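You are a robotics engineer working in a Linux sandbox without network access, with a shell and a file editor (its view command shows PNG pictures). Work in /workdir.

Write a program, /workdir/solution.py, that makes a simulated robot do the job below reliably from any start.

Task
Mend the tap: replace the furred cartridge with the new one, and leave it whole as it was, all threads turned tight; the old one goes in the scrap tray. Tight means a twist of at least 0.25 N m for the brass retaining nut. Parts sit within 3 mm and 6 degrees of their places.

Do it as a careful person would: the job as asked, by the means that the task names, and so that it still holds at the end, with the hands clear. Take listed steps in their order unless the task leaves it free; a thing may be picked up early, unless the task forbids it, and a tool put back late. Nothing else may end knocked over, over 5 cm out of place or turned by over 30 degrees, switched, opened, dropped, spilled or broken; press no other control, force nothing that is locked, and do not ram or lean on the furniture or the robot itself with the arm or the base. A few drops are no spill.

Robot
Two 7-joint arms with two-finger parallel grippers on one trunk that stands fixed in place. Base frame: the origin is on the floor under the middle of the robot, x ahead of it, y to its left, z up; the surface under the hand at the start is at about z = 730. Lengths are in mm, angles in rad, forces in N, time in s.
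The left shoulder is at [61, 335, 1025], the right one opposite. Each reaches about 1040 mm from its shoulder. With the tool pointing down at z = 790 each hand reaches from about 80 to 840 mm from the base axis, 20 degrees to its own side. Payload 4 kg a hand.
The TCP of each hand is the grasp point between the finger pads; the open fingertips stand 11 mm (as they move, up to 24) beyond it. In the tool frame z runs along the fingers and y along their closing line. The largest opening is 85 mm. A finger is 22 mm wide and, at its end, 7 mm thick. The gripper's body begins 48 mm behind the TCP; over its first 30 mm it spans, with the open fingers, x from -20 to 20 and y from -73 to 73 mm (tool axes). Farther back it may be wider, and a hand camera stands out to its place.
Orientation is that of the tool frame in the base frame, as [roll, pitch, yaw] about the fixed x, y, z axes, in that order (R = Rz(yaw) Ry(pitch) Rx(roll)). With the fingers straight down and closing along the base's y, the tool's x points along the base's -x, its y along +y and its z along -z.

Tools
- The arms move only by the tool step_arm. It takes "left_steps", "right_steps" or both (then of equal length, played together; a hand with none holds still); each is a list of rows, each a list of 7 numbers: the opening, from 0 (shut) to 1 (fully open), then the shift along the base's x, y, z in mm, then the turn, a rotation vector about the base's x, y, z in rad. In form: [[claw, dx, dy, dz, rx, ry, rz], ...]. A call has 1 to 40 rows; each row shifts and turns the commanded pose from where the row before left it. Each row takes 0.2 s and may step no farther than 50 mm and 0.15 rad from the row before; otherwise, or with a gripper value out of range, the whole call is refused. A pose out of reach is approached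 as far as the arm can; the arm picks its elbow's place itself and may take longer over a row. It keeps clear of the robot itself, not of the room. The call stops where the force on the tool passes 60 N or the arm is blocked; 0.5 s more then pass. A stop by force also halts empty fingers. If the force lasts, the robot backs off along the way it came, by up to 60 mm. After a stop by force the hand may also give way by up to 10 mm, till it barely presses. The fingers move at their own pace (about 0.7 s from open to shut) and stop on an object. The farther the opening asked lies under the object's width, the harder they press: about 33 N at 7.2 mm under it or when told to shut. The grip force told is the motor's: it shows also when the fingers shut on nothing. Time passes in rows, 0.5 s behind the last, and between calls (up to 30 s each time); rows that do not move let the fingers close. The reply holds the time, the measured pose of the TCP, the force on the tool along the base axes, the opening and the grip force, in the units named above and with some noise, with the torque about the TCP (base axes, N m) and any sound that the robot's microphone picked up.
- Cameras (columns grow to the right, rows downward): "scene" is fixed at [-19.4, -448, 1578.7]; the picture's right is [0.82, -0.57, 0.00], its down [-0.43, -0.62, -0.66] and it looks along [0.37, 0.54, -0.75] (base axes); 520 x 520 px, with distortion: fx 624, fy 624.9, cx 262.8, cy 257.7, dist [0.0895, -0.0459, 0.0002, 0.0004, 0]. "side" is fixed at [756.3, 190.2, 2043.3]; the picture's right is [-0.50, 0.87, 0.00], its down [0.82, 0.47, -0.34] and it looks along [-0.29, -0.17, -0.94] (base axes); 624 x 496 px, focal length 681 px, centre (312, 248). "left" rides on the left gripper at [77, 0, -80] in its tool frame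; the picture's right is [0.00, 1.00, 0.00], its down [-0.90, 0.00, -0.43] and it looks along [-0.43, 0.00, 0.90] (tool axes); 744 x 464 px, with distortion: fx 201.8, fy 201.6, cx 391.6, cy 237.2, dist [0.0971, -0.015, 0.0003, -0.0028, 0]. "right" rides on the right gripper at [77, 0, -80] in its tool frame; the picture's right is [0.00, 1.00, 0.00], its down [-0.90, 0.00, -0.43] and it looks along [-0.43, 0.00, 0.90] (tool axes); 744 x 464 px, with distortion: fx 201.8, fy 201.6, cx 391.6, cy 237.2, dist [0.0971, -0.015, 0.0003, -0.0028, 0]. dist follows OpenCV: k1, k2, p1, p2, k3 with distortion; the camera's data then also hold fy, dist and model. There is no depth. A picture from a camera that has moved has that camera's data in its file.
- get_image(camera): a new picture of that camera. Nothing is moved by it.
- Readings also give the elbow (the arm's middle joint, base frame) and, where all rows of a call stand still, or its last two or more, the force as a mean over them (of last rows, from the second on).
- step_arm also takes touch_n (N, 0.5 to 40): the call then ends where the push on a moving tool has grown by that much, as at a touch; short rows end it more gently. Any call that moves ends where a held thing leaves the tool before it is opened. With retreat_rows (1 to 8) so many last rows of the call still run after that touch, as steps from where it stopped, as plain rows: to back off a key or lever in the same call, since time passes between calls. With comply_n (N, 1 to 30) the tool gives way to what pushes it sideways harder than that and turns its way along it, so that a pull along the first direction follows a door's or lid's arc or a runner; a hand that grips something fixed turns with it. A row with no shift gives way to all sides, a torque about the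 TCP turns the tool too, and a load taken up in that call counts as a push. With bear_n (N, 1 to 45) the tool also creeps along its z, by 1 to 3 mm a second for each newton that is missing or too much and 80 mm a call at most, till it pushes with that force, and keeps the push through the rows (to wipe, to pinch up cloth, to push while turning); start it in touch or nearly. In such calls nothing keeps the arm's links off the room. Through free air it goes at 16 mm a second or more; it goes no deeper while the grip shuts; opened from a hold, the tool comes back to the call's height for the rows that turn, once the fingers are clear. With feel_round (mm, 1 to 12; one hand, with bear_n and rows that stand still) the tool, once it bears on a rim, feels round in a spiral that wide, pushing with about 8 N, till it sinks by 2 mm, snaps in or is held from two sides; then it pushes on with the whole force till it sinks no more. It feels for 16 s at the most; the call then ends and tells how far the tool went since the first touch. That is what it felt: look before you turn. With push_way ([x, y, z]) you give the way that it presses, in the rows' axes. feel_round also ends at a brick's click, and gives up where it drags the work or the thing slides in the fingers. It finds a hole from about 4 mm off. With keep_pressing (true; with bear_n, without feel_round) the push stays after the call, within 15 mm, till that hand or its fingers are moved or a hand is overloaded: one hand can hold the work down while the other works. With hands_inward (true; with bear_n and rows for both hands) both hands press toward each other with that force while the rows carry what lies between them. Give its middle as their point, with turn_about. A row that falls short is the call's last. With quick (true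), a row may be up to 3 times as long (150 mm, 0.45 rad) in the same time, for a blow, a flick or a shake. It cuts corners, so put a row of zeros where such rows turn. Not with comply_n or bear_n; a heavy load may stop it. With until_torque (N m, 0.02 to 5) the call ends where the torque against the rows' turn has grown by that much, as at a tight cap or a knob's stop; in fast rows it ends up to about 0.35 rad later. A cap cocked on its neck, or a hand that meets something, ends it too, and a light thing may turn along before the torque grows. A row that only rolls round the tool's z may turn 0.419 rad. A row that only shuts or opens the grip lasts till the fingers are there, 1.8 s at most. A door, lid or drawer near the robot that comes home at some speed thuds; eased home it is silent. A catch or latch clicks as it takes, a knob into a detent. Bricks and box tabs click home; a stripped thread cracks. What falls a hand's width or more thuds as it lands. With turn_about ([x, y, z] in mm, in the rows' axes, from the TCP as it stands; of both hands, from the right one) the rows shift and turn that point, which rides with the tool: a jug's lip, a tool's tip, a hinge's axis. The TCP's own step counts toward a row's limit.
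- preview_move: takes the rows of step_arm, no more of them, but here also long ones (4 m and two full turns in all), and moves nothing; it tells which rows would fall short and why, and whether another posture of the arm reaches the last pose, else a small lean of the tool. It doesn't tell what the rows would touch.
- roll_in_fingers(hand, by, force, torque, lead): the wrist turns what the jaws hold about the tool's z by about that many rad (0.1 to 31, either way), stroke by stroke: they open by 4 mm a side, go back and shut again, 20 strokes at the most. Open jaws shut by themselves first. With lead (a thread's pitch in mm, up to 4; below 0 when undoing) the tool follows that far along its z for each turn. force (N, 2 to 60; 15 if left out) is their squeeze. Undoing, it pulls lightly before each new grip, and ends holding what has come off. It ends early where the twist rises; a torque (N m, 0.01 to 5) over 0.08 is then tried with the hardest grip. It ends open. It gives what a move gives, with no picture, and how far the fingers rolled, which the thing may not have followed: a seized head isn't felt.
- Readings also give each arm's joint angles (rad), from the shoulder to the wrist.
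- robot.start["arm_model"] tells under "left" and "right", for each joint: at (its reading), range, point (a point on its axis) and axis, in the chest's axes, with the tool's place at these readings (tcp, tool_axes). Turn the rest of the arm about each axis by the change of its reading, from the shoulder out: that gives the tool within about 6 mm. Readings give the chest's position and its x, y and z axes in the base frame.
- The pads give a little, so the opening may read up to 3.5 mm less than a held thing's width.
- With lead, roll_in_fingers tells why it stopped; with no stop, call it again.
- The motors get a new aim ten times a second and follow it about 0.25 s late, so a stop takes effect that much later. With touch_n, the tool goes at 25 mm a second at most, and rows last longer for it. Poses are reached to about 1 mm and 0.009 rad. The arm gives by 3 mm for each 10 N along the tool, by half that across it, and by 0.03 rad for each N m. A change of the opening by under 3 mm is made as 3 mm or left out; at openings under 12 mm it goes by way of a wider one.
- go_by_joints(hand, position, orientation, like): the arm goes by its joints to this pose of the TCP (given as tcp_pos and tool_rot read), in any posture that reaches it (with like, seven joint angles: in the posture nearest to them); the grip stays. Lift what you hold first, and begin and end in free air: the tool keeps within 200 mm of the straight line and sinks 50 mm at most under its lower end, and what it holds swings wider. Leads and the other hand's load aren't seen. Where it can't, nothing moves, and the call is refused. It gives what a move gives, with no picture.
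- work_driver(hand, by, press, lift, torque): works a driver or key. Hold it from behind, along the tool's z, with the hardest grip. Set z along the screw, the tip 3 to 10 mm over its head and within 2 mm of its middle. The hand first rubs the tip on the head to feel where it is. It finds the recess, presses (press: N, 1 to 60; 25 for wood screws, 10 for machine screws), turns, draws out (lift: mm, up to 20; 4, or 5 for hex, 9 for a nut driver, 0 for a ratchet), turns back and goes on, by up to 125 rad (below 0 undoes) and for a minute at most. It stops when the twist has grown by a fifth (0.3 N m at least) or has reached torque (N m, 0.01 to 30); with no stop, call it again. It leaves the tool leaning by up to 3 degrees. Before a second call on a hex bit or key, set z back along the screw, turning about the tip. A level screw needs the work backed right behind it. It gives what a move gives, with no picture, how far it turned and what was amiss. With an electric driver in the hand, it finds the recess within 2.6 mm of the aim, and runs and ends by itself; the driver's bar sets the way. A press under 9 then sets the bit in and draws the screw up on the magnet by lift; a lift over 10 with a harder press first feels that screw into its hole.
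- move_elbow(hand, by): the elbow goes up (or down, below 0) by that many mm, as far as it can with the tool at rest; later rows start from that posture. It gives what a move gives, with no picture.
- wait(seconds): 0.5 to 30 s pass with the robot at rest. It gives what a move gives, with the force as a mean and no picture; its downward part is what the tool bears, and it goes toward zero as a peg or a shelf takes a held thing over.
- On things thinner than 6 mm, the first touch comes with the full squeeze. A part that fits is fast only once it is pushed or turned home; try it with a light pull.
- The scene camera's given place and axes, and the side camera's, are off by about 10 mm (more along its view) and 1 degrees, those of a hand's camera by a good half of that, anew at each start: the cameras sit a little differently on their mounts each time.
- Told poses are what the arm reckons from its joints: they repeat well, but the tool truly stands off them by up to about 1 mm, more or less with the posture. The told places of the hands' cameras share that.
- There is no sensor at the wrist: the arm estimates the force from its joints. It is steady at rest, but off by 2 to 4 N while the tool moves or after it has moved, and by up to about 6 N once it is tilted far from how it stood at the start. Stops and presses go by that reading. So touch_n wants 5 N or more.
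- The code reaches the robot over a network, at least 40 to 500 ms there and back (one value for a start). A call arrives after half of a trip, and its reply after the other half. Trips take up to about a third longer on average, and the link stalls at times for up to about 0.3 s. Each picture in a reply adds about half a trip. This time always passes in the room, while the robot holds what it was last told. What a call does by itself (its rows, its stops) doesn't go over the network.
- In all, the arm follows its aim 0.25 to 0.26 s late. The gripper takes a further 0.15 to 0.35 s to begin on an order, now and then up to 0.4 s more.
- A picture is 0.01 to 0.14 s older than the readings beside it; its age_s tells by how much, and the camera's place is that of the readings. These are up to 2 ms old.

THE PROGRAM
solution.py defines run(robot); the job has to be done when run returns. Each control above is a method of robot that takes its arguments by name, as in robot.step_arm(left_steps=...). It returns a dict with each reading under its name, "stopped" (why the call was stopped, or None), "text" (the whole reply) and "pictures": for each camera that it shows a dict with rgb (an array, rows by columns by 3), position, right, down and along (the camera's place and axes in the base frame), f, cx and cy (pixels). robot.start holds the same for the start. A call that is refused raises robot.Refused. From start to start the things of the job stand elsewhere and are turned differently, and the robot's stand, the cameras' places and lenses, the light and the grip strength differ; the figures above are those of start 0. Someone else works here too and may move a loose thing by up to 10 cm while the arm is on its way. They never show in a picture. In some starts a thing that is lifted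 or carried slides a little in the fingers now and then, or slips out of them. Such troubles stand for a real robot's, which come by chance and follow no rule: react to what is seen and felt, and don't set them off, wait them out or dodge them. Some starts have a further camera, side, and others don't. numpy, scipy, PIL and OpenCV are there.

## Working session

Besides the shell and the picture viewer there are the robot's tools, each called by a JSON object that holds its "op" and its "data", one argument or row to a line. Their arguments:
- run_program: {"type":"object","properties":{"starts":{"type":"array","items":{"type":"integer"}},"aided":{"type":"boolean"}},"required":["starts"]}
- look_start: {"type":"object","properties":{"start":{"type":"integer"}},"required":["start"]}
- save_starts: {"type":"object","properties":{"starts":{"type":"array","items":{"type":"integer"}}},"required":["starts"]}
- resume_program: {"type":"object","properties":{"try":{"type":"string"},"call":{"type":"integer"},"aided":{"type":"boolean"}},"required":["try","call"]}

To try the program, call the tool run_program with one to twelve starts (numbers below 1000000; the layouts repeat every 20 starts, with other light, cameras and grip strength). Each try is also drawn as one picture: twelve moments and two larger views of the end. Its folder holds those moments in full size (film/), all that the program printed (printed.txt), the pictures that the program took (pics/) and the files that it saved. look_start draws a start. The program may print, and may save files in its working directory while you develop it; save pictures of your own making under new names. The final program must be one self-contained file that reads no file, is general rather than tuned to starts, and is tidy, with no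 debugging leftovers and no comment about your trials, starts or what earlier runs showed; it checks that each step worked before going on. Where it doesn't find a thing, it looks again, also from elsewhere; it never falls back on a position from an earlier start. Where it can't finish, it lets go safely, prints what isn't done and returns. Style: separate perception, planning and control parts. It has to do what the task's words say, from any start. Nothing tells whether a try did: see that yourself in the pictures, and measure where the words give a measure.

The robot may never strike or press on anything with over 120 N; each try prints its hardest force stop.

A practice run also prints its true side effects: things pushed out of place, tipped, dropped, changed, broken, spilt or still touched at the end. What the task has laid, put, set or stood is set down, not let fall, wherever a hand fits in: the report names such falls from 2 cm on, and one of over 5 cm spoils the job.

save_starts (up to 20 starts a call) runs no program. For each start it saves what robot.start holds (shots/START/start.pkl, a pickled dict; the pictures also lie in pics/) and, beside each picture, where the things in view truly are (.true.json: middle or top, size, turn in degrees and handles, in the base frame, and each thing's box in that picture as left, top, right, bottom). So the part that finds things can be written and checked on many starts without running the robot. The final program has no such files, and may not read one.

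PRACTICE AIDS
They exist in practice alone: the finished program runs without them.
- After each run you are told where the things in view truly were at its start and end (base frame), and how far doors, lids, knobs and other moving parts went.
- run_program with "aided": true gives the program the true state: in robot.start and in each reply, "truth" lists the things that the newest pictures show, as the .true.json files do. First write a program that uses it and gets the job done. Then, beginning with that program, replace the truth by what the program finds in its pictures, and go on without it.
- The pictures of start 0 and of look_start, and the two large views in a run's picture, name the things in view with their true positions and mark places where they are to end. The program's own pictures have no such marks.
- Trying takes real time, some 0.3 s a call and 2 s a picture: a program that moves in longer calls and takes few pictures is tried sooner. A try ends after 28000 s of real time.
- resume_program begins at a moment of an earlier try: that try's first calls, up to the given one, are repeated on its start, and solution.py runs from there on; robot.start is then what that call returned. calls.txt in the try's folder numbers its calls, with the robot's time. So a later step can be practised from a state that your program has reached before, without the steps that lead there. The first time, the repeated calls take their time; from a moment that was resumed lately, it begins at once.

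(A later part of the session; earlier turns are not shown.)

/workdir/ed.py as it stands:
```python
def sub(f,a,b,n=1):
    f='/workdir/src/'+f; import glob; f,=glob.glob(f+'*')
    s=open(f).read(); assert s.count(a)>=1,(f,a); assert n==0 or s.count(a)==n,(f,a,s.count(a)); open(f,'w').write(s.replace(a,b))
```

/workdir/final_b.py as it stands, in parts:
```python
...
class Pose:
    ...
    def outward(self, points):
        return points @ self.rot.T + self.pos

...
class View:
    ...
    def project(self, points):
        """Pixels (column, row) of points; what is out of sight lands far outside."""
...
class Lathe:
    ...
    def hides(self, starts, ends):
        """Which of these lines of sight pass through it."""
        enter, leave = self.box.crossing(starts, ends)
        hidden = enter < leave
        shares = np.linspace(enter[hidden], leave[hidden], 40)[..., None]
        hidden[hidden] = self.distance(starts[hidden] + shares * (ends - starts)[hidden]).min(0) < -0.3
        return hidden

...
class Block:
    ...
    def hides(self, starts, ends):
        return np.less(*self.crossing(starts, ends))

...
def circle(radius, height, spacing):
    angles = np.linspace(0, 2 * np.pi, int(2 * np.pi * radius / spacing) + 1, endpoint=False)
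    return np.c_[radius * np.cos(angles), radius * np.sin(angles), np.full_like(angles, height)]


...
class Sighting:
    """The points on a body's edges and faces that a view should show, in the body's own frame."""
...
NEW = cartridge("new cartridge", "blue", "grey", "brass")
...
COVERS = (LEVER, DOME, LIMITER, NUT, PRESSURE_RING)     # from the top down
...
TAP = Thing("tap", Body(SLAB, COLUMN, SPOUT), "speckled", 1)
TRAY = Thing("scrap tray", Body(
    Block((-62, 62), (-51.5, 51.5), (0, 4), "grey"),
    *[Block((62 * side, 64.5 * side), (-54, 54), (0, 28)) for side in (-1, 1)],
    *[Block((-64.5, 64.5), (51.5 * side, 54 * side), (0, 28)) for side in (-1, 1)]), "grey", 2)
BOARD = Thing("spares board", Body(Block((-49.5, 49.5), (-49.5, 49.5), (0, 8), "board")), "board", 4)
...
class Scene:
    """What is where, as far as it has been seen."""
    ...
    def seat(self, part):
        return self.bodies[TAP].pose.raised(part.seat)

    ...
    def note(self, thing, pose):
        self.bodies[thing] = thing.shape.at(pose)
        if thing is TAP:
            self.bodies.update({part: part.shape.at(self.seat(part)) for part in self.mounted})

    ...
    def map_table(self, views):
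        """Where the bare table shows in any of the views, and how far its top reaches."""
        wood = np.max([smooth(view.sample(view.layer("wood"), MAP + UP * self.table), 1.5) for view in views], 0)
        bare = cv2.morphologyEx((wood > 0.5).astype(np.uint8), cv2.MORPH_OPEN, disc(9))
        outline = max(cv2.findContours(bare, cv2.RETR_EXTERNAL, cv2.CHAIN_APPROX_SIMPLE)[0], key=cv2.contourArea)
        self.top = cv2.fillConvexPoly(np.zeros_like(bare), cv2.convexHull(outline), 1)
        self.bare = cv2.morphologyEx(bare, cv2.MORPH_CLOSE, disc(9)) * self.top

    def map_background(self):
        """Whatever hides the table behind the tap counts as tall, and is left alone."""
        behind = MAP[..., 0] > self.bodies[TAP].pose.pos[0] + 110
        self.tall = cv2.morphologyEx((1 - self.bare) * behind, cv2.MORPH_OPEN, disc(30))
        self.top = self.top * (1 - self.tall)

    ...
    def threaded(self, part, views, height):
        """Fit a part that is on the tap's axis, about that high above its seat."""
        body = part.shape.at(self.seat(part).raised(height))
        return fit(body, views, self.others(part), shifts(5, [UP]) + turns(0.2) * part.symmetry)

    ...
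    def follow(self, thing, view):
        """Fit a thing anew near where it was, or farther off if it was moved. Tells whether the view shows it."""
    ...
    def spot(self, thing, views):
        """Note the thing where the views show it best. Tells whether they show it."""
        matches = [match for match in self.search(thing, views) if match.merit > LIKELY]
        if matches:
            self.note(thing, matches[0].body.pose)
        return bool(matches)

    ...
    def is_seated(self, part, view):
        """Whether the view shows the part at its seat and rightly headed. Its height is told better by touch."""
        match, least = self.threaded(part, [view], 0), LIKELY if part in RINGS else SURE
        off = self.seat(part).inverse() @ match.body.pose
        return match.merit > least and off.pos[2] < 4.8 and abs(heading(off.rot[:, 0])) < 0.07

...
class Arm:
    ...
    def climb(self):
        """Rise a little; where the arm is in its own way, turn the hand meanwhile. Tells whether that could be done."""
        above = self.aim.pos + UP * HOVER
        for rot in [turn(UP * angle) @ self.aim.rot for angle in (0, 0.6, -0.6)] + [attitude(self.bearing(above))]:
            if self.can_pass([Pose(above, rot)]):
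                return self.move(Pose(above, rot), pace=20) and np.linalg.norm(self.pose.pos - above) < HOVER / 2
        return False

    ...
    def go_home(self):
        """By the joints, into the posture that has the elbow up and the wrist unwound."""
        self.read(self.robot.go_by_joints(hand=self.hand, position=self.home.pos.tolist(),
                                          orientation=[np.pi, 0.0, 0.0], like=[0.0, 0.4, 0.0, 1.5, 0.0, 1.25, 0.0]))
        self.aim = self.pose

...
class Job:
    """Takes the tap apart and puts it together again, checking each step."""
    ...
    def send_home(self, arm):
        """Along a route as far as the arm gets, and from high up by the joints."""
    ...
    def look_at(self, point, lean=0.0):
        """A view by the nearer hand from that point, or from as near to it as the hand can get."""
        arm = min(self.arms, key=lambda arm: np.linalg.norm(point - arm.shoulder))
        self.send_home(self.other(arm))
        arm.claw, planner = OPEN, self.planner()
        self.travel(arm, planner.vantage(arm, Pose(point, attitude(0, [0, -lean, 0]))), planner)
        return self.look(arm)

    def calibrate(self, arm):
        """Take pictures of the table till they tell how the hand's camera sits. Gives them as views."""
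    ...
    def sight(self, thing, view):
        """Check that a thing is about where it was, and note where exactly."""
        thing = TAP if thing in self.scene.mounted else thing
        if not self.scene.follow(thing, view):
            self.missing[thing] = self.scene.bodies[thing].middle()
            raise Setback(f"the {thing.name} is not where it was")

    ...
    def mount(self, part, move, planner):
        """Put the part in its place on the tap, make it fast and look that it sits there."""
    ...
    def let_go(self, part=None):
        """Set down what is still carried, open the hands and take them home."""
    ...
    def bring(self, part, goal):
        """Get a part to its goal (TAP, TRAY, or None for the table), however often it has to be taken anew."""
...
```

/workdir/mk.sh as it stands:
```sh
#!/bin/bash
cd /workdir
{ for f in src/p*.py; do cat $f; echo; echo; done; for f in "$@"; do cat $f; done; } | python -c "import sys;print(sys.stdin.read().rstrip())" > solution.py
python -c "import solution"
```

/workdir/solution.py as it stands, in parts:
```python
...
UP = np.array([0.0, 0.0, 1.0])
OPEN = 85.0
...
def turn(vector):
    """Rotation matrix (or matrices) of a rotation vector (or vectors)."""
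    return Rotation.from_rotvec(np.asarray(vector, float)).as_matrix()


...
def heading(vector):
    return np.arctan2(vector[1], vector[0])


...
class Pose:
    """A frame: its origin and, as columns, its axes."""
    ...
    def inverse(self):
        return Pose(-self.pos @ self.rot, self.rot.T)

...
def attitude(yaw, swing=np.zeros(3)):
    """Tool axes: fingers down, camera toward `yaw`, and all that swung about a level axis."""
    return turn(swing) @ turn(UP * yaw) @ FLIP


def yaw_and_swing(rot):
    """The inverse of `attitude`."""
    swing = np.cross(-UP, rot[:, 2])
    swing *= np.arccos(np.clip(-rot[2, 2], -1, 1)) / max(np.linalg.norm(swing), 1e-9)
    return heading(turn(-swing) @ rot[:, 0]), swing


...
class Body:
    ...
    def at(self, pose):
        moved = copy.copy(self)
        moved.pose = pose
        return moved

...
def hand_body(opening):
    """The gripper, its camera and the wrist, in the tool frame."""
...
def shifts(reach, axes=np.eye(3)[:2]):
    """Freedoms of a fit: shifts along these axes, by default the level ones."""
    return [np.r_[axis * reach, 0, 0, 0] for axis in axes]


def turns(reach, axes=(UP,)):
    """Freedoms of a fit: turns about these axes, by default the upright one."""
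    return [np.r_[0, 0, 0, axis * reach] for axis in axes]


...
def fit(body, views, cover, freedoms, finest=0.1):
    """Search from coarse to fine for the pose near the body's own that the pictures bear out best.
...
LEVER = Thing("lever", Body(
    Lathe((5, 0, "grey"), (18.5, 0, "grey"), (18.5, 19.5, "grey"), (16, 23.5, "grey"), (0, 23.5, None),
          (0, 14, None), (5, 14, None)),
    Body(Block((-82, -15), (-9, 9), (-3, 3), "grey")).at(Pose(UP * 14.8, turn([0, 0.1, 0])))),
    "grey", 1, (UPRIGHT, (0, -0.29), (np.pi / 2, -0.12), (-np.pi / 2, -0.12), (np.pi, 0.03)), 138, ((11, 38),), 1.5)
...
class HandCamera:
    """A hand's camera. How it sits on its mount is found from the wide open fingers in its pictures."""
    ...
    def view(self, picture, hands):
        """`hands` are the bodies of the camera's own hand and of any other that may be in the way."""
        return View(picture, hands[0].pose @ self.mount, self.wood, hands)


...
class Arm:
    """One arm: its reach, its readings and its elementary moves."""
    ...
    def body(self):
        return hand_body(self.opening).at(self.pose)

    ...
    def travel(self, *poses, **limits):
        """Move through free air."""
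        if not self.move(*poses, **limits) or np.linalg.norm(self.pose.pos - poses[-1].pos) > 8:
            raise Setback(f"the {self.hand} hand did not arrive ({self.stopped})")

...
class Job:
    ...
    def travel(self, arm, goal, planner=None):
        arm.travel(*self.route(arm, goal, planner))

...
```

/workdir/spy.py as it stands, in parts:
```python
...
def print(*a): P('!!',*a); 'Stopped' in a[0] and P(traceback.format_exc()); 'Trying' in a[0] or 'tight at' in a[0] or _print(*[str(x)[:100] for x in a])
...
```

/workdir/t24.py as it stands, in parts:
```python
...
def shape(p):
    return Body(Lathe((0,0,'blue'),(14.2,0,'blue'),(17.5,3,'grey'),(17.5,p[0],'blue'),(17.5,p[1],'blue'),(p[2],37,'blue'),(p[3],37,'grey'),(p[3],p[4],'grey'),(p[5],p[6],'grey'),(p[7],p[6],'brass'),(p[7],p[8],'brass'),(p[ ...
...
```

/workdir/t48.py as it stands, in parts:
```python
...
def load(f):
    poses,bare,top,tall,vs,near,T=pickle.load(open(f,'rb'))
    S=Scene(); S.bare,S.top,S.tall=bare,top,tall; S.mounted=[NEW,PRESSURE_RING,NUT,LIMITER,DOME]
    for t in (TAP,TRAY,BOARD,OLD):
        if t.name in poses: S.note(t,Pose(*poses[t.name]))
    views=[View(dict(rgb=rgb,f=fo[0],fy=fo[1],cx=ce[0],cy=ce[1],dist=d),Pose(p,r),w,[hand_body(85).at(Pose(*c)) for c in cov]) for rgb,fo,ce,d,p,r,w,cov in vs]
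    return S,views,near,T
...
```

```bash
cd /workdir && cat t44.py | head -40; cat t43.py | head -30; grep -n "def surveyed" -A22 t4*.py t3*.py | head -40; cat src/p2*.py | sed -n 1,200p
```

```text
import pickle,sys,glob,time,os
from solution import *
import solution
class Replay:
    class Refused(Exception): pass
    def __init__(s,L): s.L=L; s.start=L[0][1]; s.i=0
    def __getattr__(s,n):
        def f(**k): s.i+=1; return s.L[s.i][1]
        return f
def surveyed(d):
    f='/workdir/view/scene_'+d.split('/')[-1]+'.pkl'
    if os.path.exists(f): st,bare,top,tall,poses=pickle.load(open(f,'rb'))
    else:
        L=pickle.load(open(d+'/log.pkl','rb')); job=Job(Replay(L)); job.survey(); S=job.scene
        st={k:v for k,v in L[0][1].items() if k!='pictures'}
        st,bare,top,tall,poses=x=st,S.bare,S.top,S.tall,{t.name:(b.pose.pos,b.pose.rot) for t,b in S.bodies.items()}
        pickle.dump(x,open(f,'wb'))
    job=Job(Replay([(0,st)])); S=job.scene; S.bare,S.top,S.tall=bare,top,tall
    for t in(TAP,TRAY,BOARD,NEW):
        if t.name in poses: S.note(t,Pose(*poses[t.name]))
    return job
def dry(job,part,goal):
    S=job.scene; out=[]
    for _ in range(4):
        t=time.process_time(); m=next(job.planner(part).plans(job.arms,goal),None); t=time.process_time()-t
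        if not m: return out+['NONE']
        pl=m.place(m.pick.inverse()@S.bodies[part].pose)
        out.append('%s%s y%.1f>%d,%d y%.1f%s%s'%(part.name[:3],m.arm.hand[0].upper(),yaw_and_swing(m.pick.rot)[0],*m.put.pose.pos[:2],yaw_and_swing(pl.rot)[0],' S%.1f/%.1f'%(m.arm.strain(m.pick),m.arm.strain(pl)) if m.arm.strain(m.pick)+m.arm.strain(pl)>0 else '',' %.0fs'%t if t>2 else '')) 
        S.forget(part); S.note(part,(m.sequel or m).put.pose)
        if m.final:
            if goal is TAP: S.mounted.append(part); out[-1]=out[-1].split('>')[0]
            return out
if __name__=='__main__':
  for d in sorted(glob.glob('runs/038*'))[3:12]+sorted(glob.glob('runs/040*'))[1:]:
    job=surveyed(d); out=[]
    for p,g in [*[(p,None) for p in COVERS],(OLD,TRAY),*[(p,TAP) for p in(NEW,*COVERS[::-1])]]: out+=dry(job,p,g)
    print(d[-3:],np.round(job.scene.bodies[TAP].pose.pos[:2]),' | '.join(out).replace(' y0.0','').replace(' y-0.0',''),flush=True)
import pickle,numpy as np,sys,glob
from solution import *
def wrist(side,pose):
    sh=np.array([60,335*side,1025.])
    way=pose.pos-310*pose.rot[:,2]-sh; span=np.linalg.norm(way)
    droop=np.arccos(np.clip((span**2+314**2-421**2)/(2*span*314),-1,1))
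    n=level(heading(way)+np.pi/2); e=turn(n*droop)@way/span; d=np.cross(n,e)
    z=pose.rot[:,2]; j6=np.arccos(e@z); j5=np.arctan2(z@n,z@d); b=np.cos(j5)*d+np.sin(j5)*n
    x0=np.sin(j6)*e-np.cos(j6)*b; j7=np.arctan2(np.cross(x0,pose.rot[:,0])@z,x0@pose.rot[:,0])
    return np.round([-j5,j6,-j7],2)
if __name__=='__main__':
  for x in(431,481,531,631):
    for y in(-120,-20,30,80):
        print(x,y,*[wrist(s,Pose([x-8,y,z],attitude(0,[0,-.66,0]))) for s in(-1,1) for z in(850,950)])
  for pos in((480,18),(530,-210),(400,-250),(620,-280),(400,100)):
    print(pos,*[wrist(-1,Pose([*pos,760],turn(UP*yaw)@attitude(0,[0,-.66,0]))) for yaw in(0,-.52,-1.05,-1.57)])
t44.py:10:def surveyed(d):
t44.py-11-    f='/workdir/view/scene_'+d.split('/')[-1]+'.pkl'
t44.py-12-    if os.path.exists(f): st,bare,top,tall,poses=pickle.load(open(f,'rb'))
t44.py-13-    else:
t44.py-14-        L=pickle.load(open(d+'/log.pkl','rb')); job=Job(Replay(L)); job.survey(); S=job.scene
t44.py-15-        st={k:v for k,v in L[0][1].items() if k!='pictures'}
t44.py-16-        st,bare,top,tall,poses=x=st,S.bare,S.top,S.tall,{t.name:(b.pose.pos,b.pose.rot) for t,b in S.bodies.items()}
t44.py-17-        pickle.dump(x,open(f,'wb'))
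t44.py-18-    job=Job(Replay([(0,st)])); S=job.scene; S.bare,S.top,S.tall=bare,top,tall
t44.py-19-    for t in(TAP,TRAY,BOARD,NEW):
t44.py-20-        if t.name in poses: S.note(t,Pose(*poses[t.name]))
t44.py-21-    return job
t44.py-22-def dry(job,part,goal):
t44.py-23-    S=job.scene; out=[]
t44.py-24-    for _ in range(4):
t44.py-25-        t=time.process_time(); m=next(job.planner(part).plans(job.arms,goal),None); t=time.process_time()-t
t44.py-26-        if not m: return out+['NONE']
t44.py-27-        pl=m.place(m.pick.inverse()@S.bodies[part].pose)
t44.py-28-        out.append('%s%s y%.1f>%d,%d y%.1f%s%s'%(part.name[:3],m.arm.hand[0].upper(),yaw_and_swing(m.pick.rot)[0],*m.put.pose.pos[:2],yaw_and_swing(pl.rot)[0],' S%.1f/%.1f'%(m.arm.strain(m.pick),m.arm.strain(pl)) if m.arm.strain(m.pick)+m.arm.strain(pl)>0 else '',' %.0fs'%t if t>2 else '')) 
t44.py-29-        S.forget(part); S.note(part,(m.sequel or m).put.pose)
t44.py-30-        if m.final:
t44.py-31-            if goal is TAP: S.mounted.append(part); out[-1]=out[-1].split('>')[0]
t44.py-32-            return out
# ======================================================================================================================
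# Perception: solids and bodies
# ======================================================================================================================

class Lathe:
    """A solid of revolution about z. Each corner (r, z, colour) gives the colour of the face after it."""

    FINE, MARGIN = 4, 40

    def __init__(self, *corners):
        self.corners = corners
        outline = np.array([corner[:2] for corner in corners], float) + [0, self.MARGIN]
        columns, rows = ((outline.max(0) + self.MARGIN) * self.FINE).astype(int)
        inside = cv2.fillPoly(np.zeros((rows, columns), np.uint8), [np.round(outline * self.FINE).astype(np.int32)], 1)
        self.depths = (cv2.distanceTransform(1 - inside, cv2.DIST_L2, 5)
                       - cv2.distanceTransform(inside, cv2.DIST_L2, 5)) / self.FINE
        radii, heights = np.array([corner[:2] for corner in corners]).T
        self.box = Block(*[(-radii.max(), radii.max())] * 2, (heights.min(), heights.max()))

    def distance(self, points):
        """From the surface, below 0 inside; no more than about MARGIN is told."""
        rows = np.clip((points[..., 2] + self.MARGIN) * self.FINE + 0.5, 0, self.depths.shape[0] - 1)
        columns = np.minimum(np.hypot(points[..., 0], points[..., 1]) * self.FINE + 0.5, self.depths.shape[1] - 1)
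        return self.depths[rows.astype(int), columns.astype(int)]

    def hides(self, starts, ends):
        """Which of these lines of sight pass through it."""
        enter, leave = self.box.crossing(starts, ends)
        hidden = enter < leave
        shares = np.linspace(enter[hidden], leave[hidden], 40)[..., None]
        hidden[hidden] = self.distance(starts[hidden] + shares * (ends - starts)[hidden]).min(0) < -0.3
        return hidden

    def skin(self):
        """Points all over the surface."""
        rings = []
        for (r, z, _), (r2, z2, _) in zip(self.corners, self.corners[1:] + self.corners[:1]):
            for share in np.arange(0, 1, 12 / np.hypot(r2 - r, z2 - z)):
                rings.append(circle(r + share * (r2 - r), z + share * (z2 - z), 8))
        return np.concatenate(rings)

    def marks(self, eye):
        edges, ways, dots, colours = [], [], [NO_POINTS], []
        bearing, away = heading(eye), np.hypot(eye[0], eye[1])
        for (r, z, colour), (r2, z2, _) in zip(self.corners, self.corners[1:] + self.corners[:1]):
            if r > 0:
                edges += [circle(r, z, 2.5)]
                ways += [np.cross(UP, edges[-1]) / r]
            if r == r2 and z2 > z and away > r:
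                heights = np.arange(z + 1.5, z2 - 1, 2.5)[:, None]
                for angle in bearing + np.arccos(r / away) * np.array([-1, 1]):
                    edges += [r * level(angle) + heights * UP]
                    ways += [np.tile(UP, (len(heights), 1))]
            if colour:
                count = int((r + r2) * np.hypot(r2 - r, z2 - z) / 8) + 1
                angles, share = np.arange(count) * 2.4, np.linspace(0.25, 0.75, count)
                radii = r + share * (r2 - r)
                dots += [np.c_[radii * np.cos(angles), radii * np.sin(angles), z + share * (z2 - z)]]
                colours += [colour] * count
        return np.concatenate(edges), np.concatenate(ways), np.concatenate(dots), colours


class Block:
    """A box that spans the given ranges of x, y and z; `colour` is that of its top and bottom."""

    def __init__(self, xs, ys, zs, colour=None):
        self.low, self.high = np.sort(np.array([xs, ys, zs], float)).T
        self.colour = colour

    def distance(self, points):
        beyond = np.maximum(self.low - points, points - self.high)
        return np.linalg.norm(np.maximum(beyond, 0), axis=-1) + np.minimum(beyond.max(-1), 0)

    def crossing(self, starts, ends):
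        """The shares of their length at which these lines enter and leave the box."""
        ways = ends - starts + 1e-9
        near, far = (self.low + 0.3 - starts) / ways, (self.high - 0.3 - starts) / ways
        return np.minimum(near, far).max(-1, initial=0), np.maximum(near, far).min(-1, initial=1)

    def hides(self, starts, ends):
        return np.less(*self.crossing(starts, ends))

    def skin(self):
        spans = [np.linspace(a, b, int((b - a) / 10) + 2) for a, b in zip(self.low, self.high)]
        points = np.stack(np.meshgrid(*spans), -1).reshape(-1, 3)
        return points[self.distance(points) > -0.1]

    def marks(self, eye):
        edges, ways = [], []
        for axis, corner in itertools.product(range(3), itertools.product(*zip(self.low, self.high))):
            if corner[axis] == self.low[axis]:
                along = np.arange(1.5, self.high[axis] - self.low[axis] - 1, 2.0)[:, None]
                edges += [corner + along * np.eye(3)[axis]]
                ways += [np.tile(np.eye(3)[axis], (len(along), 1))]
        spans = [np.linspace(a, b, int((b - a) ** 0.5) + 2)[1:-1] for a, b in zip(self.low[:2], self.high[:2])]
        dots = np.concatenate([level_grid(*spans, z).reshape(-1, 3) for z in (self.low[2], self.high[2])])
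        dots = dots if self.colour else NO_POINTS
        return np.concatenate(edges), np.concatenate(ways), dots, [self.colour] * len(dots)


class Wires:
    """Straight edges without a solid."""

    def __init__(self, lines):
        self.lines = lines

    def hides(self, starts, ends):
        return np.zeros(len(starts), bool)

    def skin(self):
        return self.lines.reshape(-1, 3)

    def marks(self, eye):
        edges = [np.linspace(a, b, int(np.linalg.norm(b - a) / 1.5) + 2)[1:-1] for a, b in self.lines]
        ways = [np.tile((b - a) / np.linalg.norm(b - a), (len(line), 1)) for (a, b), line in zip(self.lines, edges)]
        return np.concatenate(edges), np.concatenate(ways), NO_POINTS, []


def circle(radius, height, spacing):
    angles = np.linspace(0, 2 * np.pi, int(2 * np.pi * radius / spacing) + 1, endpoint=False)
    return np.c_[radius * np.cos(angles), radius * np.sin(angles), np.full_like(angles, height)]


def level_grid(xs, ys, height):
    x, y = np.meshgrid(xs, ys, indexing="ij")
    return np.stack([x, y, np.full_like(x, height)], -1)


class Body:
    """Solids, or other bodies, together at a pose."""

    def __init__(self, *solids):
        self.solids, self.pose = solids, Pose()
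        self.points = np.concatenate([solid.skin() for solid in solids])

    def at(self, pose):
        moved = copy.copy(self)
        moved.pose = pose
        return moved

    def moved(self, frame):
        return self.at(frame @ self.pose)

    def stood(self, spot):
        """Shifted to rest on a level surface at that spot."""
        return self.at(self.pose.shifted(spot - [*self.middle()[:2], self.skin()[:, 2].min()]))

    def distance(self, points):
        inner = self.pose.inward(points)
        return np.min([solid.distance(inner) for solid in self.solids], 0)

    def hides(self, starts, ends):
        starts, ends = self.pose.inward(starts), self.pose.inward(ends)
        return np.any([solid.hides(starts, ends) for solid in self.solids], 0)

    def skin(self):
        return self.pose.outward(self.points)

    def middle(self):
        return self.pose.outward(self.points.mean(0))

    def tilt(self):
        return np.arccos(np.clip(self.pose.rot[2, 2], -1, 1))

    def marks(self, eye):
        """Points on edges with their directions, and points on faces with their colours."""
        shares = [solid.marks(self.pose.inward(eye)) for solid in self.solids]
        edges, ways, dots, colours = (np.concatenate(kind) for kind in zip(*shares))
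        return self.pose.outward(edges), ways @ self.pose.rot.T, self.pose.outward(dots), colours


def fingertip(opening):
    """How far the fingertips stand beyond the TCP."""
    return np.sqrt(56.8 ** 2 - (opening / 2 - 5.44) ** 2) - 32.04


@functools.lru_cache
def hand_body(opening):
    """The gripper, its camera and the wrist, in the tool frame."""
    half, tip = opening / 2, fingertip(opening)
    solids = [Block((-20, 20), (-45 - opening / 3, 45 + opening / 3), (-100, -48)),
              Block((-42, 42), (-45, 45), (-330, -75)), Block((-58, -20), (-20, 20), (-100, -58)),
              Block((35, 100), (-16, 16), (-125, -74)), Block((35, 88), (-46, 46), (-185, -140))]
    for side in (-1, 1):
        solids += [Block((-11, 11), (side * half, side * (half + 7)), (tip - 38, tip)),
                   Block((-16, 16), (side * half, side * (half + 24)), (-50, tip - 36))]
    return Body(*solids)


def finger_edges():
    """The edges of the wide open fingers that the hand's camera sees."""
    lines = np.array([[(11, 1.35, -37.5), (11, 1.35, -4)], [(11, 6.45, -37.5), (11, 6.45, -4)],
                      [(-11, 0, -37.5), (-11, 0, -4)], [(-7, 0, -0.3), (7, 0, -0.3)],
                      [(11, 1.4, -37.5), (11, 6.4, -37.5)], [(11, 0, -3.8), (11, 6.4, -3.8)],
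                      [(-11, -0.5, -37.5), (-11, 2.6, -37.5)]]) + [0, OPEN / 2, fingertip(OPEN)]
    return Body(Wires(np.r_[lines, lines * [1, -1, 1]]))
```

```bash
cd /workdir && cat > t51.py <<'E'
import json,glob,sys,pickle,os
from PIL import Image
from solution import *
def pic(f):
    p=json.load(open(f[:-4]+'.json')); p['rgb']=np.array(Image.open(f).convert('RGB'))
    R=np.array([p['right'],p['down'],p['along']]).T; u,_,v=np.linalg.svd(R)
    return p,Pose(p['position'],u@v)@HandCamera.NOMINAL.inverse()
def cam(d,hand):
    fs=[f for f in sorted(glob.glob(d+'/pics/*_%s.png'%hand)) if '/000_' not in f][:2]
    ps=[pic(f) for f in fs]
    return HandCamera([p for p,_ in ps],ps[0][1],730.)
def leverpics(d):
    fs=sorted(glob.glob(d+'/pics/*.png'))
    return fs[-5:-1]
if __name__=='__main__':
    d='runs/056_start1210'; fs=leverpics(d); C=cam(d,'left')
    for f,op in zip(fs,(58,37,37,10)):
        p,tool=pic(f); print(f,np.round(tool.pos,1),round(np.degrees(yaw_and_swing(tool.rot)[0]),2))
    p,t0=pic(fs[0]); v0=C.view(p,[hand_body(58).at(t0)])
    b=LEVER.shape.at(Pose([*t0.pos[:2],730]))
    m=fit(b,[v0],[],shifts(7)+turns(0.12)); print('hover',np.round(m.body.pose.pos,1),np.degrees(heading(m.body.pose.rot[:,0])),m.merit)
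    p,t1=pic(fs[1]); v1=C.view(p,[hand_body(37).at(t1)])
    m1=fit(m.body,[v1],[],shifts(6)+turns(0.1)); print('grip',np.round(m1.body.pose.pos,1),np.degrees(heading(m1.body.pose.rot[:,0])),m1.merit)
    for a in range(-8,9):
        bb=m.body.at(Pose(m.body.pose.pos,turn(UP*np.radians(a))))
        print(a,*['%.3f %.3f'%(x.edges,x.merit) for x in(fit(bb,[v],[],shifts(2)) for v in(v0,v1))])
E
python t51.py
```

```text
runs/056_start1210/pics/441_left.png [589.6 116.6 809.9] 3.51
runs/056_start1210/pics/447_left.png [590.3 116.1 754.3] 2.16
runs/056_start1210/pics/450_left.png [543.7 -20.9 925.2] 5.07
runs/056_start1210/pics/472_left.png [580.3 -20.  934.8] -0.04
hover [591.1 116.2 730. ] 2.4350706293059985 0.6647737239486732
grip [591.  116.1 730. ] -0.9668662792832646 0.48907055388872855
-8 0.385 0.385 0.613 0.494
-7 0.388 0.388 0.613 0.493
-6 0.387 0.387 0.612 0.494
-5 0.388 0.388 0.613 0.541
-4 0.401 0.401 0.620 0.544
-3 0.428 0.428 0.626 0.551
-2 0.492 0.492 0.617 0.536
-1 0.496 0.496 0.613 0.534
0 0.558 0.558 0.611 0.486
1 0.621 0.621 0.614 0.492
2 0.666 0.660 0.614 0.492
3 0.668 0.665 0.611 0.487
4 0.648 0.648 0.617 0.490
5 0.585 0.585 0.619 0.489
6 0.510 0.510 0.619 0.495
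7 0.441 0.441 0.614 0.490
8 0.408 0.408 0.611 0.488
```

```bash
cd /workdir && cat > t52.py <<'E'
from t51 import *
d='runs/056_start1210'; fs=leverpics(d); C=cam(d,'left')
p,t0=pic(fs[0]); v0=C.view(p,[hand_body(58).at(t0)])
m=fit(LEVER.shape.at(Pose([*t0.pos[:2],730])),[v0],[],shifts(7)+turns(0.12))
p,t1=pic(fs[1]); v1=C.view(p,[hand_body(37).at(t1)])
M=Image.new('RGB',(1600,800))
for i,v in enumerate((v0,v1)):
    s=Sighting(m.body,v,[]); px=v.project(m.body.pose.outward(s.edges))
    im=cv2.resize(v.rgb.astype(np.uint8)[180:380,291:491],None,fx=4,fy=4,interpolation=cv2.INTER_CUBIC)
    for c,r in px: cv2.circle(im,(int((c-291+.5)*4),int((r-180+.5)*4)),1,(255,0,0),-1)
    M.paste(Image.fromarray(im),(800*i,0))
M.save('m1210b.png')
E
python t52.py
```

```text
(no output)
```

View /workdir/m1210b.png

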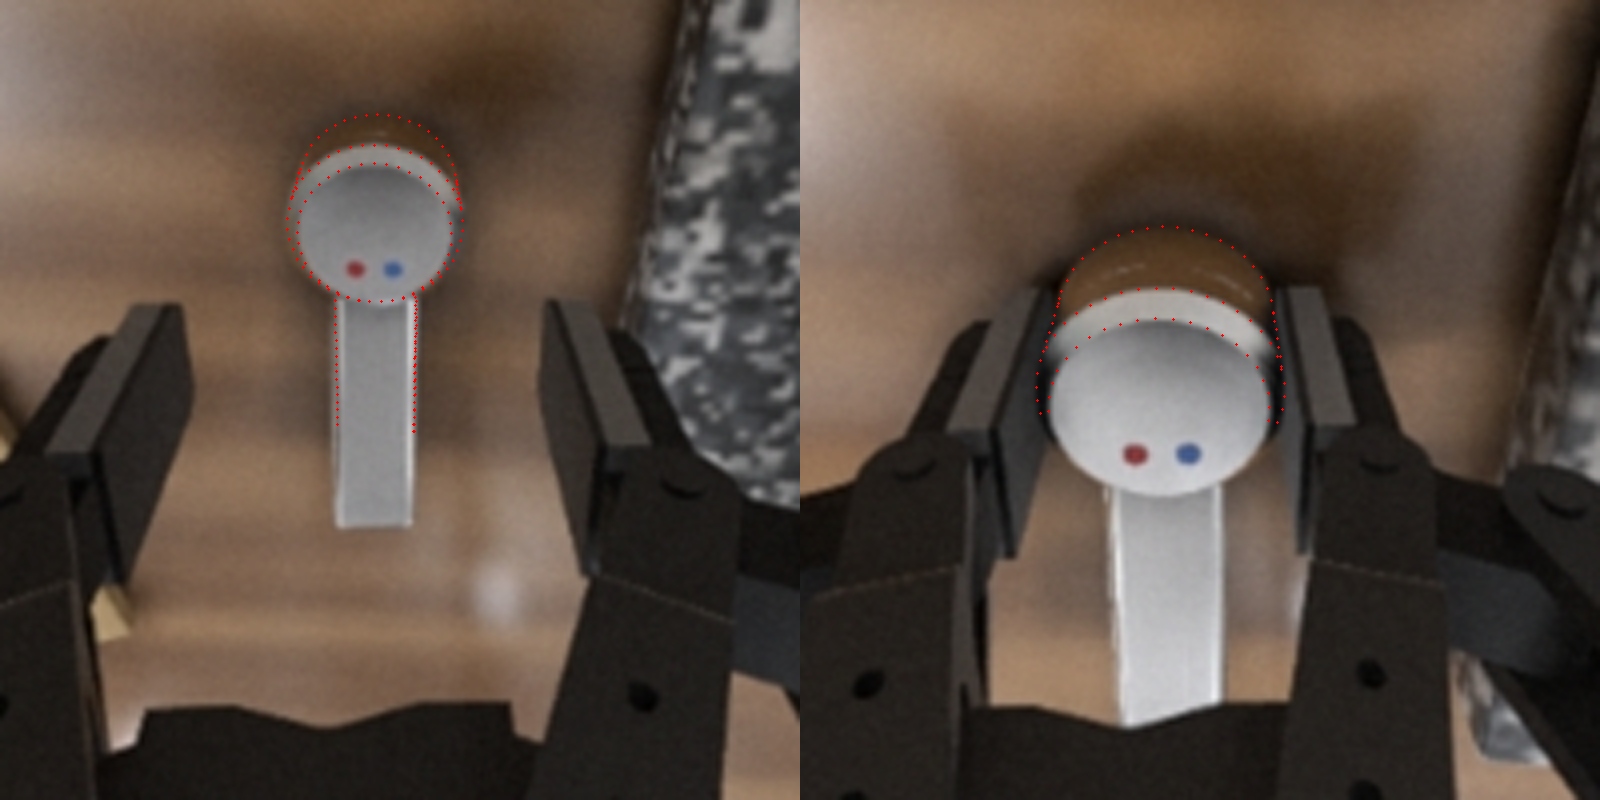

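```bash
cd /workdir && cat > t53.py <<'E'
from t51 import *
d='runs/056_start1210'; fs=leverpics(d); C=cam(d,'left'); print(np.round(C.mount.pos,1))
eye=C.mount.pos
pts=np.array([[x,9,8.] for x in(-10,-20,-40,-60,-80)])
rays=eye-pts; ends=eye-25*rays/np.linalg.norm(rays,axis=-1,keepdims=True)
for s in hand_body(37).solids: print(s.low,s.high,s.hides(pts,ends).astype(int))
for d in sorted(glob.glob('runs/056_*'))+sorted(glob.glob('runs/050_*')):
    print(d[-4:],*[np.round(cam(d,h).mount.pos,1) for h in('left','right')])
E
python t53.py
```

```text
[ 76.8   6.9 -93.4]
[ -20.          -57.33333333 -100.        ] [ 20.          57.33333333 -48.        ] [0 0 0 1 1]
[ -42.  -45. -330.] [ 42.  45. -75.] [0 0 0 0 0]
[ -58.  -20. -100.] [-20.  20. -58.] [0 0 0 0 0]
[  35.  -16. -125.] [100.  16. -74.] [1 1 1 1 1]
[  35.  -46. -185.] [  88.   46. -140.] [0 0 0 0 0]
[-11.         -25.5        -14.76182709] [ 11.         -18.5         23.23817291] [0 0 0 0 0]
[-16.  -42.5 -50. ] [ 16.         -18.5        -12.76182709] [0 0 0 0 0]
[-11.          18.5        -14.76182709] [11.         25.5        23.23817291] [0 0 0 0 0]
[-16.   18.5 -50. ] [ 16.          42.5        -12.76182709] [0 0 0 0 0]
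1207 [ 77.2  -2.9 -76.8] [ 77.4  -0.6 -80.4]
1208 [ 74.5  -2.4 -72. ] [ 81.    1.7 -83.5]
1209 [ 73.9  -1.1 -82.6] [ 84.5  -1.  -82.9]
1210 [ 76.8   6.9 -93.4] [ 79.7   0.4 -78.5]
1211 [ 83.4   4.9 -86.7] [ 80.3   1.9 -78.9]
1212 [ 70.3   0.2 -83.2] [ 75.1  -3.6 -77.3]
1213 [ 79.9   4.1 -75.5] [ 82.   -1.5 -87.4]
1214 [ 83.1   5.1 -86.6] [ 70.6   1.2 -69.1]
1220 [ 79.3  -0.2 -72.8] [ 72.8   7.8 -70.7]
1221 [ 74.5   0.6 -73.3] [ 78.6   0.3 -78. ]
1222 [ 72.3   0.9 -79.2] [ 79.8   8.8 -81.1]
1223 [ 76.5   2.5 -75.1] [ 76.   -0.  -76.9]
1200 [ 74.    1.8 -78.1] [ 74.7   2.8 -81.5]
1201 [ 76.3   2.8 -82.5] [ 75.4   3.6 -71.6]
1202 [ 71.2   2.6 -71.7] [ 74.8  -2.1 -77.3]
1203 [ 88.6   0.5 -89. ] [ 77.9  -6.4 -86.5]
1204 [ 76.5  -2.1 -76.1] [ 88.2  -1.9 -86.7]
1205 [ 72.3  -1.4 -87.2] [ 77.1  -0.8 -78.2]
1206 [ 70.8 -10.3 -84.4] [ 71.3  -5.5 -73.7]
1215 [ 76.7   2.4 -84.2] [ 79.9   0.8 -83.8]
1216 [ 72.7  -5.7 -83. ] [ 78.9  -2.8 -86. ]
1217 [ 72.6  -3.6 -82. ] [ 73.2   0.5 -71.8]
1218 [ 70.2   2.3 -80.8] [ 76.1   2.8 -60.9]
1219 [ 72.5  -8.7 -69.7] [ 86.6   1.5 -85.4]
```

```bash
cd /workdir && cp -r src src_056 && python - <<'E'
from ed import sub
sub('p1','ends = self.eye - 25 * rays / np.linalg.norm(rays, axis=-1, keepdims=True)','ends = self.eye - 50 * rays / np.linalg.norm(rays, axis=-1, keepdims=True)    # clear of the camera\'s housing')
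E
cat > res2.py <<'E'
def run(robot):
    arm = Arm(robot, "left"); arm.claw = OPEN
    for dx, dy, dz in ((0, 0, 205), (0, 50, 205), (0, -50, 205), (-35, 0, 205), (-35, 50, 205)):
        arm.travel(Pose([581 + dx, -20 + dy, 730 + dz], attitude(0)))
        robot.get_image(camera="left")
E
./mk.sh res2.py; awk 'length>120' solution.py
```

```text
(no output)
```

{"op": "resume_program", "data": {
  "try": "056_start1210",
  "call": 427
}}

```text
start 1210: the program ran to its end; ended at 710 s after 10 calls; force stops 0; side effects: none; picture: runs/057_start1210/film.png
truly, at the start (base frame, mm): new cartridge middle [417.0, 271.0, 777.0], turned 142.0 degrees; chrome dome cover middle [581.0, -20.0, 845.0], turned -90.0 degrees; chrome tap lever middle [550.0, -20.0, 881.0], turned -90.0 degrees; scrap tray top [609.0, -295.0, 734.0], turned -89.0 degrees; spares board middle [478.0, 246.0, 734.0], turned -69.0 degrees; mixer tap body middle [565.0, -20.0, 783.0], turned -90.0 degrees; scrap tray middle [609.0, -295.0, 744.0], turned -89.0 degrees
truly, at the end (base frame, mm): new cartridge middle [582.0, -20.0, 841.0], turned 142.0 degrees; chrome dome cover middle [581.0, -20.0, 845.0], turned -89.0 degrees; chrome tap lever middle [550.0, -23.0, 881.0], turned -85.0 degrees; furred cartridge middle [610.0, -295.0, 773.0], turned -90.0 degrees; scrap tray top [609.0, -295.0, 734.0], turned -89.0 degrees; mixer tap body middle [565.0, -20.0, 783.0], turned -90.0 degrees; spares board middle [478.0, 246.0, 734.0], turned -69.0 degrees; mixer tap leaflet middle [862.0, -95.0, 863.0], turned -82.0 degrees; scrap tray middle [609.0, -295.0, 744.0], turned -89.0 degrees
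```

```bash
cd /workdir && ./mk.sh && ls runs/057_start1210/pics | grep png | tail -7 && cat > t54.py <<'E'
from t51 import *
C=cam('runs/056_start1210','left')
fs=[f for f in sorted(glob.glob('runs/057_start1210/pics/*_left.png'))][-5:]
M=Image.new('RGB',(1500,1000))
for i,(f,op) in enumerate([('runs/056_start1210/pics/472_left.png',10)]+[(f,85) for f in fs]):
    p,t=pic(f); v=C.view(p,[hand_body(op).at(t)])
    S=Scene(); S.mounted=[NEW,*reversed(COVERS)]; S.note(TAP,Pose([581,-20,730])); S.top[:]=1
    ok=S.follow(TAP,v); m=S.threaded(LEVER,[v],0); off=S.seat(LEVER).inverse()@m.body.pose
    print(np.round(t.pos),ok,'tap %.1f'%np.degrees(heading(S.bodies[TAP].pose.rot[:,0])),'lever %.1f'%np.degrees(heading(off.rot[:,0])),'z %.1f merit %.2f'%(off.pos[2],m.merit))
    c=v.project(np.array([[550,-20,870.]]))[0].astype(int)
    M.paste(Image.fromarray(p['rgb']).crop((c[0]-100,c[1]-100,c[0]+100,c[1]+100)).resize((500,500),Image.LANCZOS),(i%3*500,i//3*500))
M.save('m1210c.png')
E
python t54.py; python t51.py | head -6
```

```text
473_left.png
475_left.png
477_left.png
479_left.png
481_left.png
483_left.png
[580. -20. 935.] True tap 0.0 lever -1.0 z -0.8 merit 0.37
[581. -21. 935.] True tap 0.2 lever 6.2 z -1.9 merit 0.52
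[581.  30. 934.] True tap -0.3 lever 5.6 z 0.9 merit 0.35
[581. -70. 934.] True tap 0.0 lever 4.3 z -2.8 merit 0.41
[547. -21. 934.] True tap 0.1 lever 6.4 z -3.4 merit 0.46
[546.  29. 934.] True tap -0.1 lever 6.8 z 2.0 merit 0.40
runs/056_start1210/pics/441_left.png [589.6 116.6 809.9] 3.51
runs/056_start1210/pics/447_left.png [590.3 116.1 754.3] 2.16
runs/056_start1210/pics/450_left.png [543.7 -20.9 925.2] 5.07
runs/056_start1210/pics/472_left.png [580.3 -20.  934.8] -0.04
hover [591.4 116.2 730. ] 2.5066903536973513 0.6217385230082035
grip [591.  116.1 730. ] 2.3276410427189695 0.7669611904540402
```

View /workdir/m1210c.png

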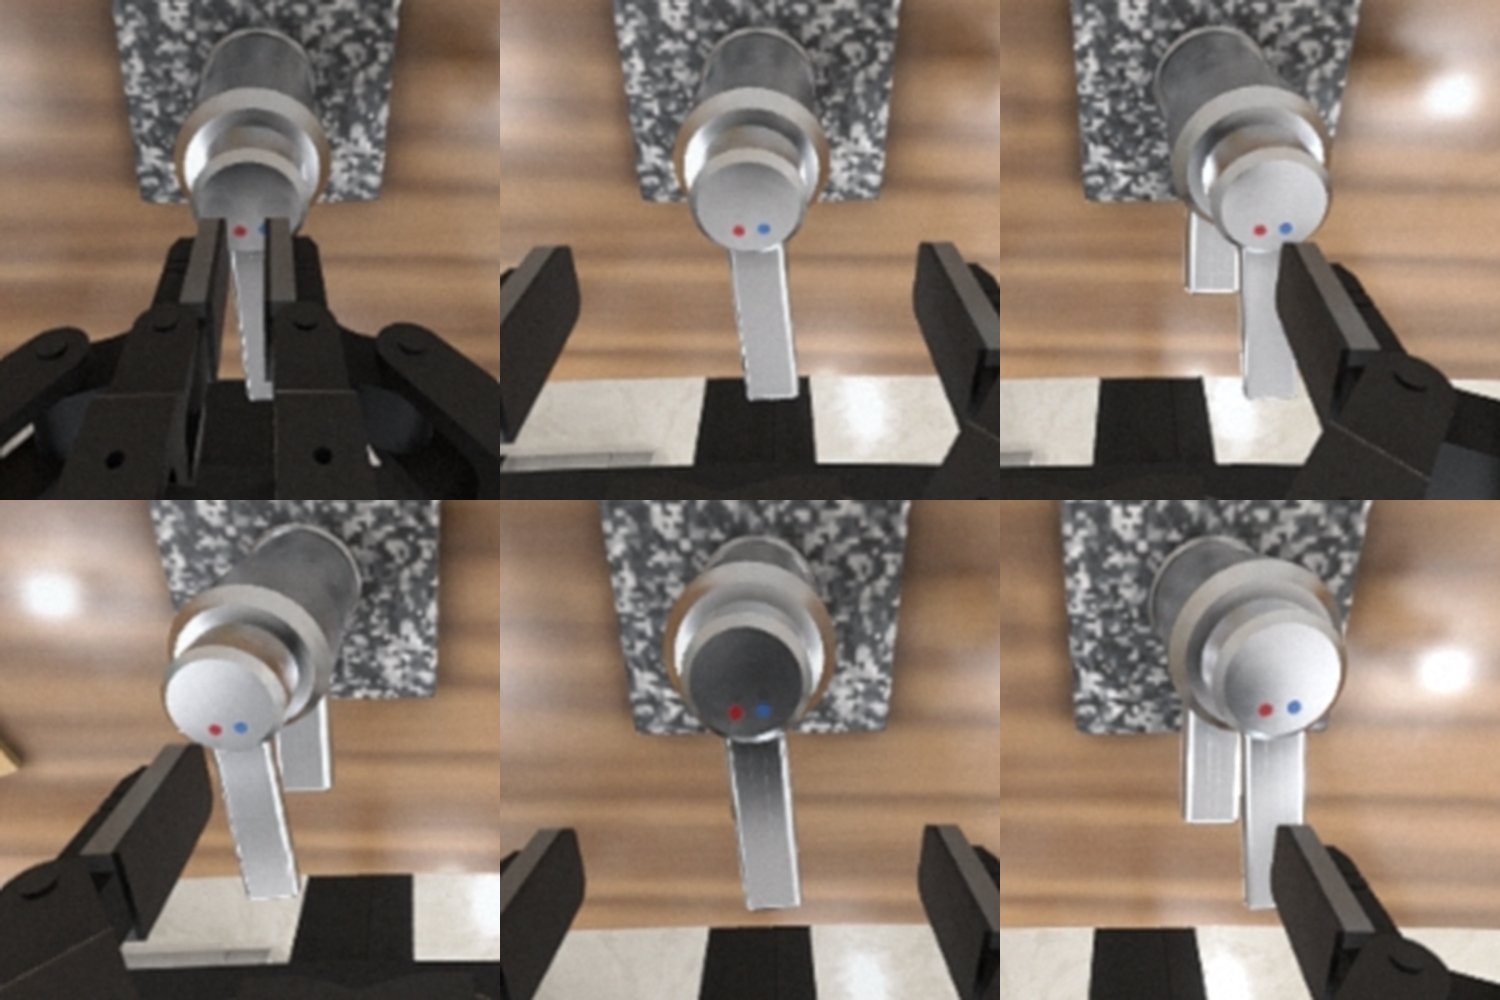

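```bash
cd /workdir && python - <<'E'
from ed import sub
sub('p8','''            self.send_home(arm)
        self.travel(arm, Pose(self.scene.bodies[TAP].pose.pos + UP * 205, attitude(0)))''','''            self.send_home(arm)
        arm.claw = OPEN
        self.travel(arm, Pose(self.scene.bodies[TAP].pose.pos + UP * 205, attitude(0)))''')
E
cat > res2.py <<'E'
def run(robot):
    job = Job(robot); S = job.scene; S.mounted = [NEW, *reversed(COVERS)]
    for arm in job.arms: arm.climb(); arm.go_home()
    views = [view for arm in job.arms for view in job.calibrate(arm)]
    S.map_table(views)
    for thing in (TAP, TRAY, BOARD):
        S.spot(thing, views)
        if thing is TAP: S.map_background()
    orig = Scene.is_seated
    def seated(self, part, view):
        m = self.threaded(part, [view], 0); off = self.seat(part).inverse() @ m.body.pose
        print("seated?", part.name, round(m.merit, 2), np.round(off.pos[2], 1), round(np.degrees(heading(off.rot[:, 0])), 1))
        return orig(self, part, view)
    Scene.is_seated = seated
    view = job.look_at(S.bodies[TAP].pose.pos + UP * 205); job.sight(TAP, view)
    print(S.is_seated(LEVER, view))
    job.missing[LEVER] = S.seat(LEVER).pos
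    job.let_go(LEVER)
    job.bring(LEVER, TAP)
    job.let_go()
E
./mk.sh res2.py; sed -n 80,200p src/p7*.py
```

```text
            for old, new in zip([self.aim, *poses], poses)]}

    def can_pass(self, poses):
        """Asks the robot whether the arm can go through these poses."""
        return "fall short" not in self.robot.preview_move(**self.rows(self.path(poses, 400, 0.5)))["text"]

    def step(self, poses, **limits):
        """Play these poses as rows. Tells whether they were played to the end."""
        for begin in range(0, len(poses), 40):
            batch = poses[begin:begin + 40]
            self.read(self.robot.step_arm(**self.rows(batch), **limits))
            miss = self.pose.pos - batch[-1].pos
            arrived = not self.stopped and np.linalg.norm(miss) < 2
            self.aim = Pose(batch[-1].pos + 0.4 * miss, self.pose.rot) if arrived else self.pose
            if self.stopped:
                return False
        return True

    def move(self, *poses, pace=45.0, **limits):
        return self.step(self.path(poses, pace), **limits)

    def travel(self, *poses, **limits):
        """Move through free air."""
        if not self.move(*poses, **limits) or np.linalg.norm(self.pose.pos - poses[-1].pos) > 8:
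            raise Setback(f"the {self.hand} hand did not arrive ({self.stopped})")

    def rise(self, height, **limits):
        return self.move(self.aim.raised(height), **limits)

    def climb(self):
        """Rise a little; where the arm is in its own way, turn the hand meanwhile. Tells whether that could be done."""
        above = self.aim.pos + UP * HOVER
        for rot in [turn(UP * angle) @ self.aim.rot for angle in (0, 0.6, -0.6)] + [attitude(self.bearing(above))]:
            if self.can_pass([Pose(above, rot)]):
                return self.move(Pose(above, rot), pace=20) and np.linalg.norm(self.pose.pos - above) < HOVER / 2
        return False

    def feel(self, pose, force=7):
        """Go slowly toward a pose. Tells whether something was touched on the way."""
        return not self.move(pose, pace=3.5, touch_n=force)

    def centre(self, pose):
        """Come within a fraction of a millimetre of standing over that pose."""
        for _ in range(2):
            if np.linalg.norm((self.pose.pos - pose.pos)[:2]) > 0.5:
                self.move(Pose([*pose.pos[:2], self.aim.pos[2]], pose.rot))

    def roll(self, angle, pitch=0.0, **limits):
        """Turn about the tool's z, anticlockwise as seen from above, following a thread of that pitch."""
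        count, rise = int(abs(angle) / 0.4) + 1, pitch * angle / (2 * np.pi)
        return self.step([Pose(self.aim.pos + UP * rise * share, self.aim.rot @ turn(-UP * angle * share))
                          for share in np.arange(1, count + 1) / count], **limits)

    def grip(self, opening):
        self.claw = min(opening, OPEN)
        self.step([self.aim])

    def holds(self, width):
        return self.claw == 0 and -5 < self.opening - width < 3

    def go_home(self):
        """By the joints, into the posture that has the elbow up and the wrist unwound."""
        self.read(self.robot.go_by_joints(hand=self.hand, position=self.home.pos.tolist(),
                                          orientation=[np.pi, 0.0, 0.0], like=[0.0, 0.4, 0.0, 1.5, 0.0, 1.25, 0.0]))
        self.aim = self.pose

    def is_home(self):
        return np.linalg.norm(self.pose.pos - self.home.pos) < 10 and not self.is_cramped()

    def is_cramped(self):
        """Whether the wrist is flipped over or about to be, which robs it of its range."""
        return abs(self.joints[4]) > 1.3 or self.joints[5] < 0.3
```

{"op": "resume_program", "data": {
  "try": "056_start1210",
  "call": 427
}}

```text
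start 1210: the program ran to its end; ended at 996 s after 124 calls; force stops 0; side effects: none; picture: runs/058_start1210/film.png
truly, at the start (base frame, mm): new cartridge middle [417.0, 271.0, 777.0], turned 142.0 degrees; chrome dome cover middle [581.0, -20.0, 845.0], turned -90.0 degrees; chrome tap lever middle [550.0, -20.0, 881.0], turned -90.0 degrees; scrap tray top [609.0, -295.0, 734.0], turned -89.0 degrees; spares board middle [478.0, 246.0, 734.0], turned -69.0 degrees; mixer tap body middle [565.0, -20.0, 783.0], turned -90.0 degrees; scrap tray middle [609.0, -295.0, 744.0], turned -89.0 degrees
truly, at the end (base frame, mm): chrome dome cover middle [581.0, -20.0, 845.0], turned -89.0 degrees; chrome tap lever middle [550.0, -20.0, 881.0], turned -90.0 degrees; furred cartridge middle [610.0, -295.0, 773.0], turned -90.0 degrees; scrap tray top [609.0, -295.0, 734.0], turned -89.0 degrees; spares board middle [478.0, 246.0, 734.0], turned -69.0 degrees; scrap tray middle [609.0, -295.0, 744.0], turned -89.0 degrees
seated? lever 0.45 -0.7 5.1
False
seated? lever 0.58 -0.7 0.2
```

```bash
cd /workdir && ./mk.sh && awk 'length>120' solution.py; diff final_b.py solution.py; md5sum solution.py
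```

```text
141c141
<         ends = self.eye - 25 * rays / np.linalg.norm(rays, axis=-1, keepdims=True)
---
>         ends = self.eye - 50 * rays / np.linalg.norm(rays, axis=-1, keepdims=True)    # clear of the camera's housing
1630a1631
>         arm.claw = OPEN
c7e93173f43eb297d74ad49bbca2de95  solution.py
```

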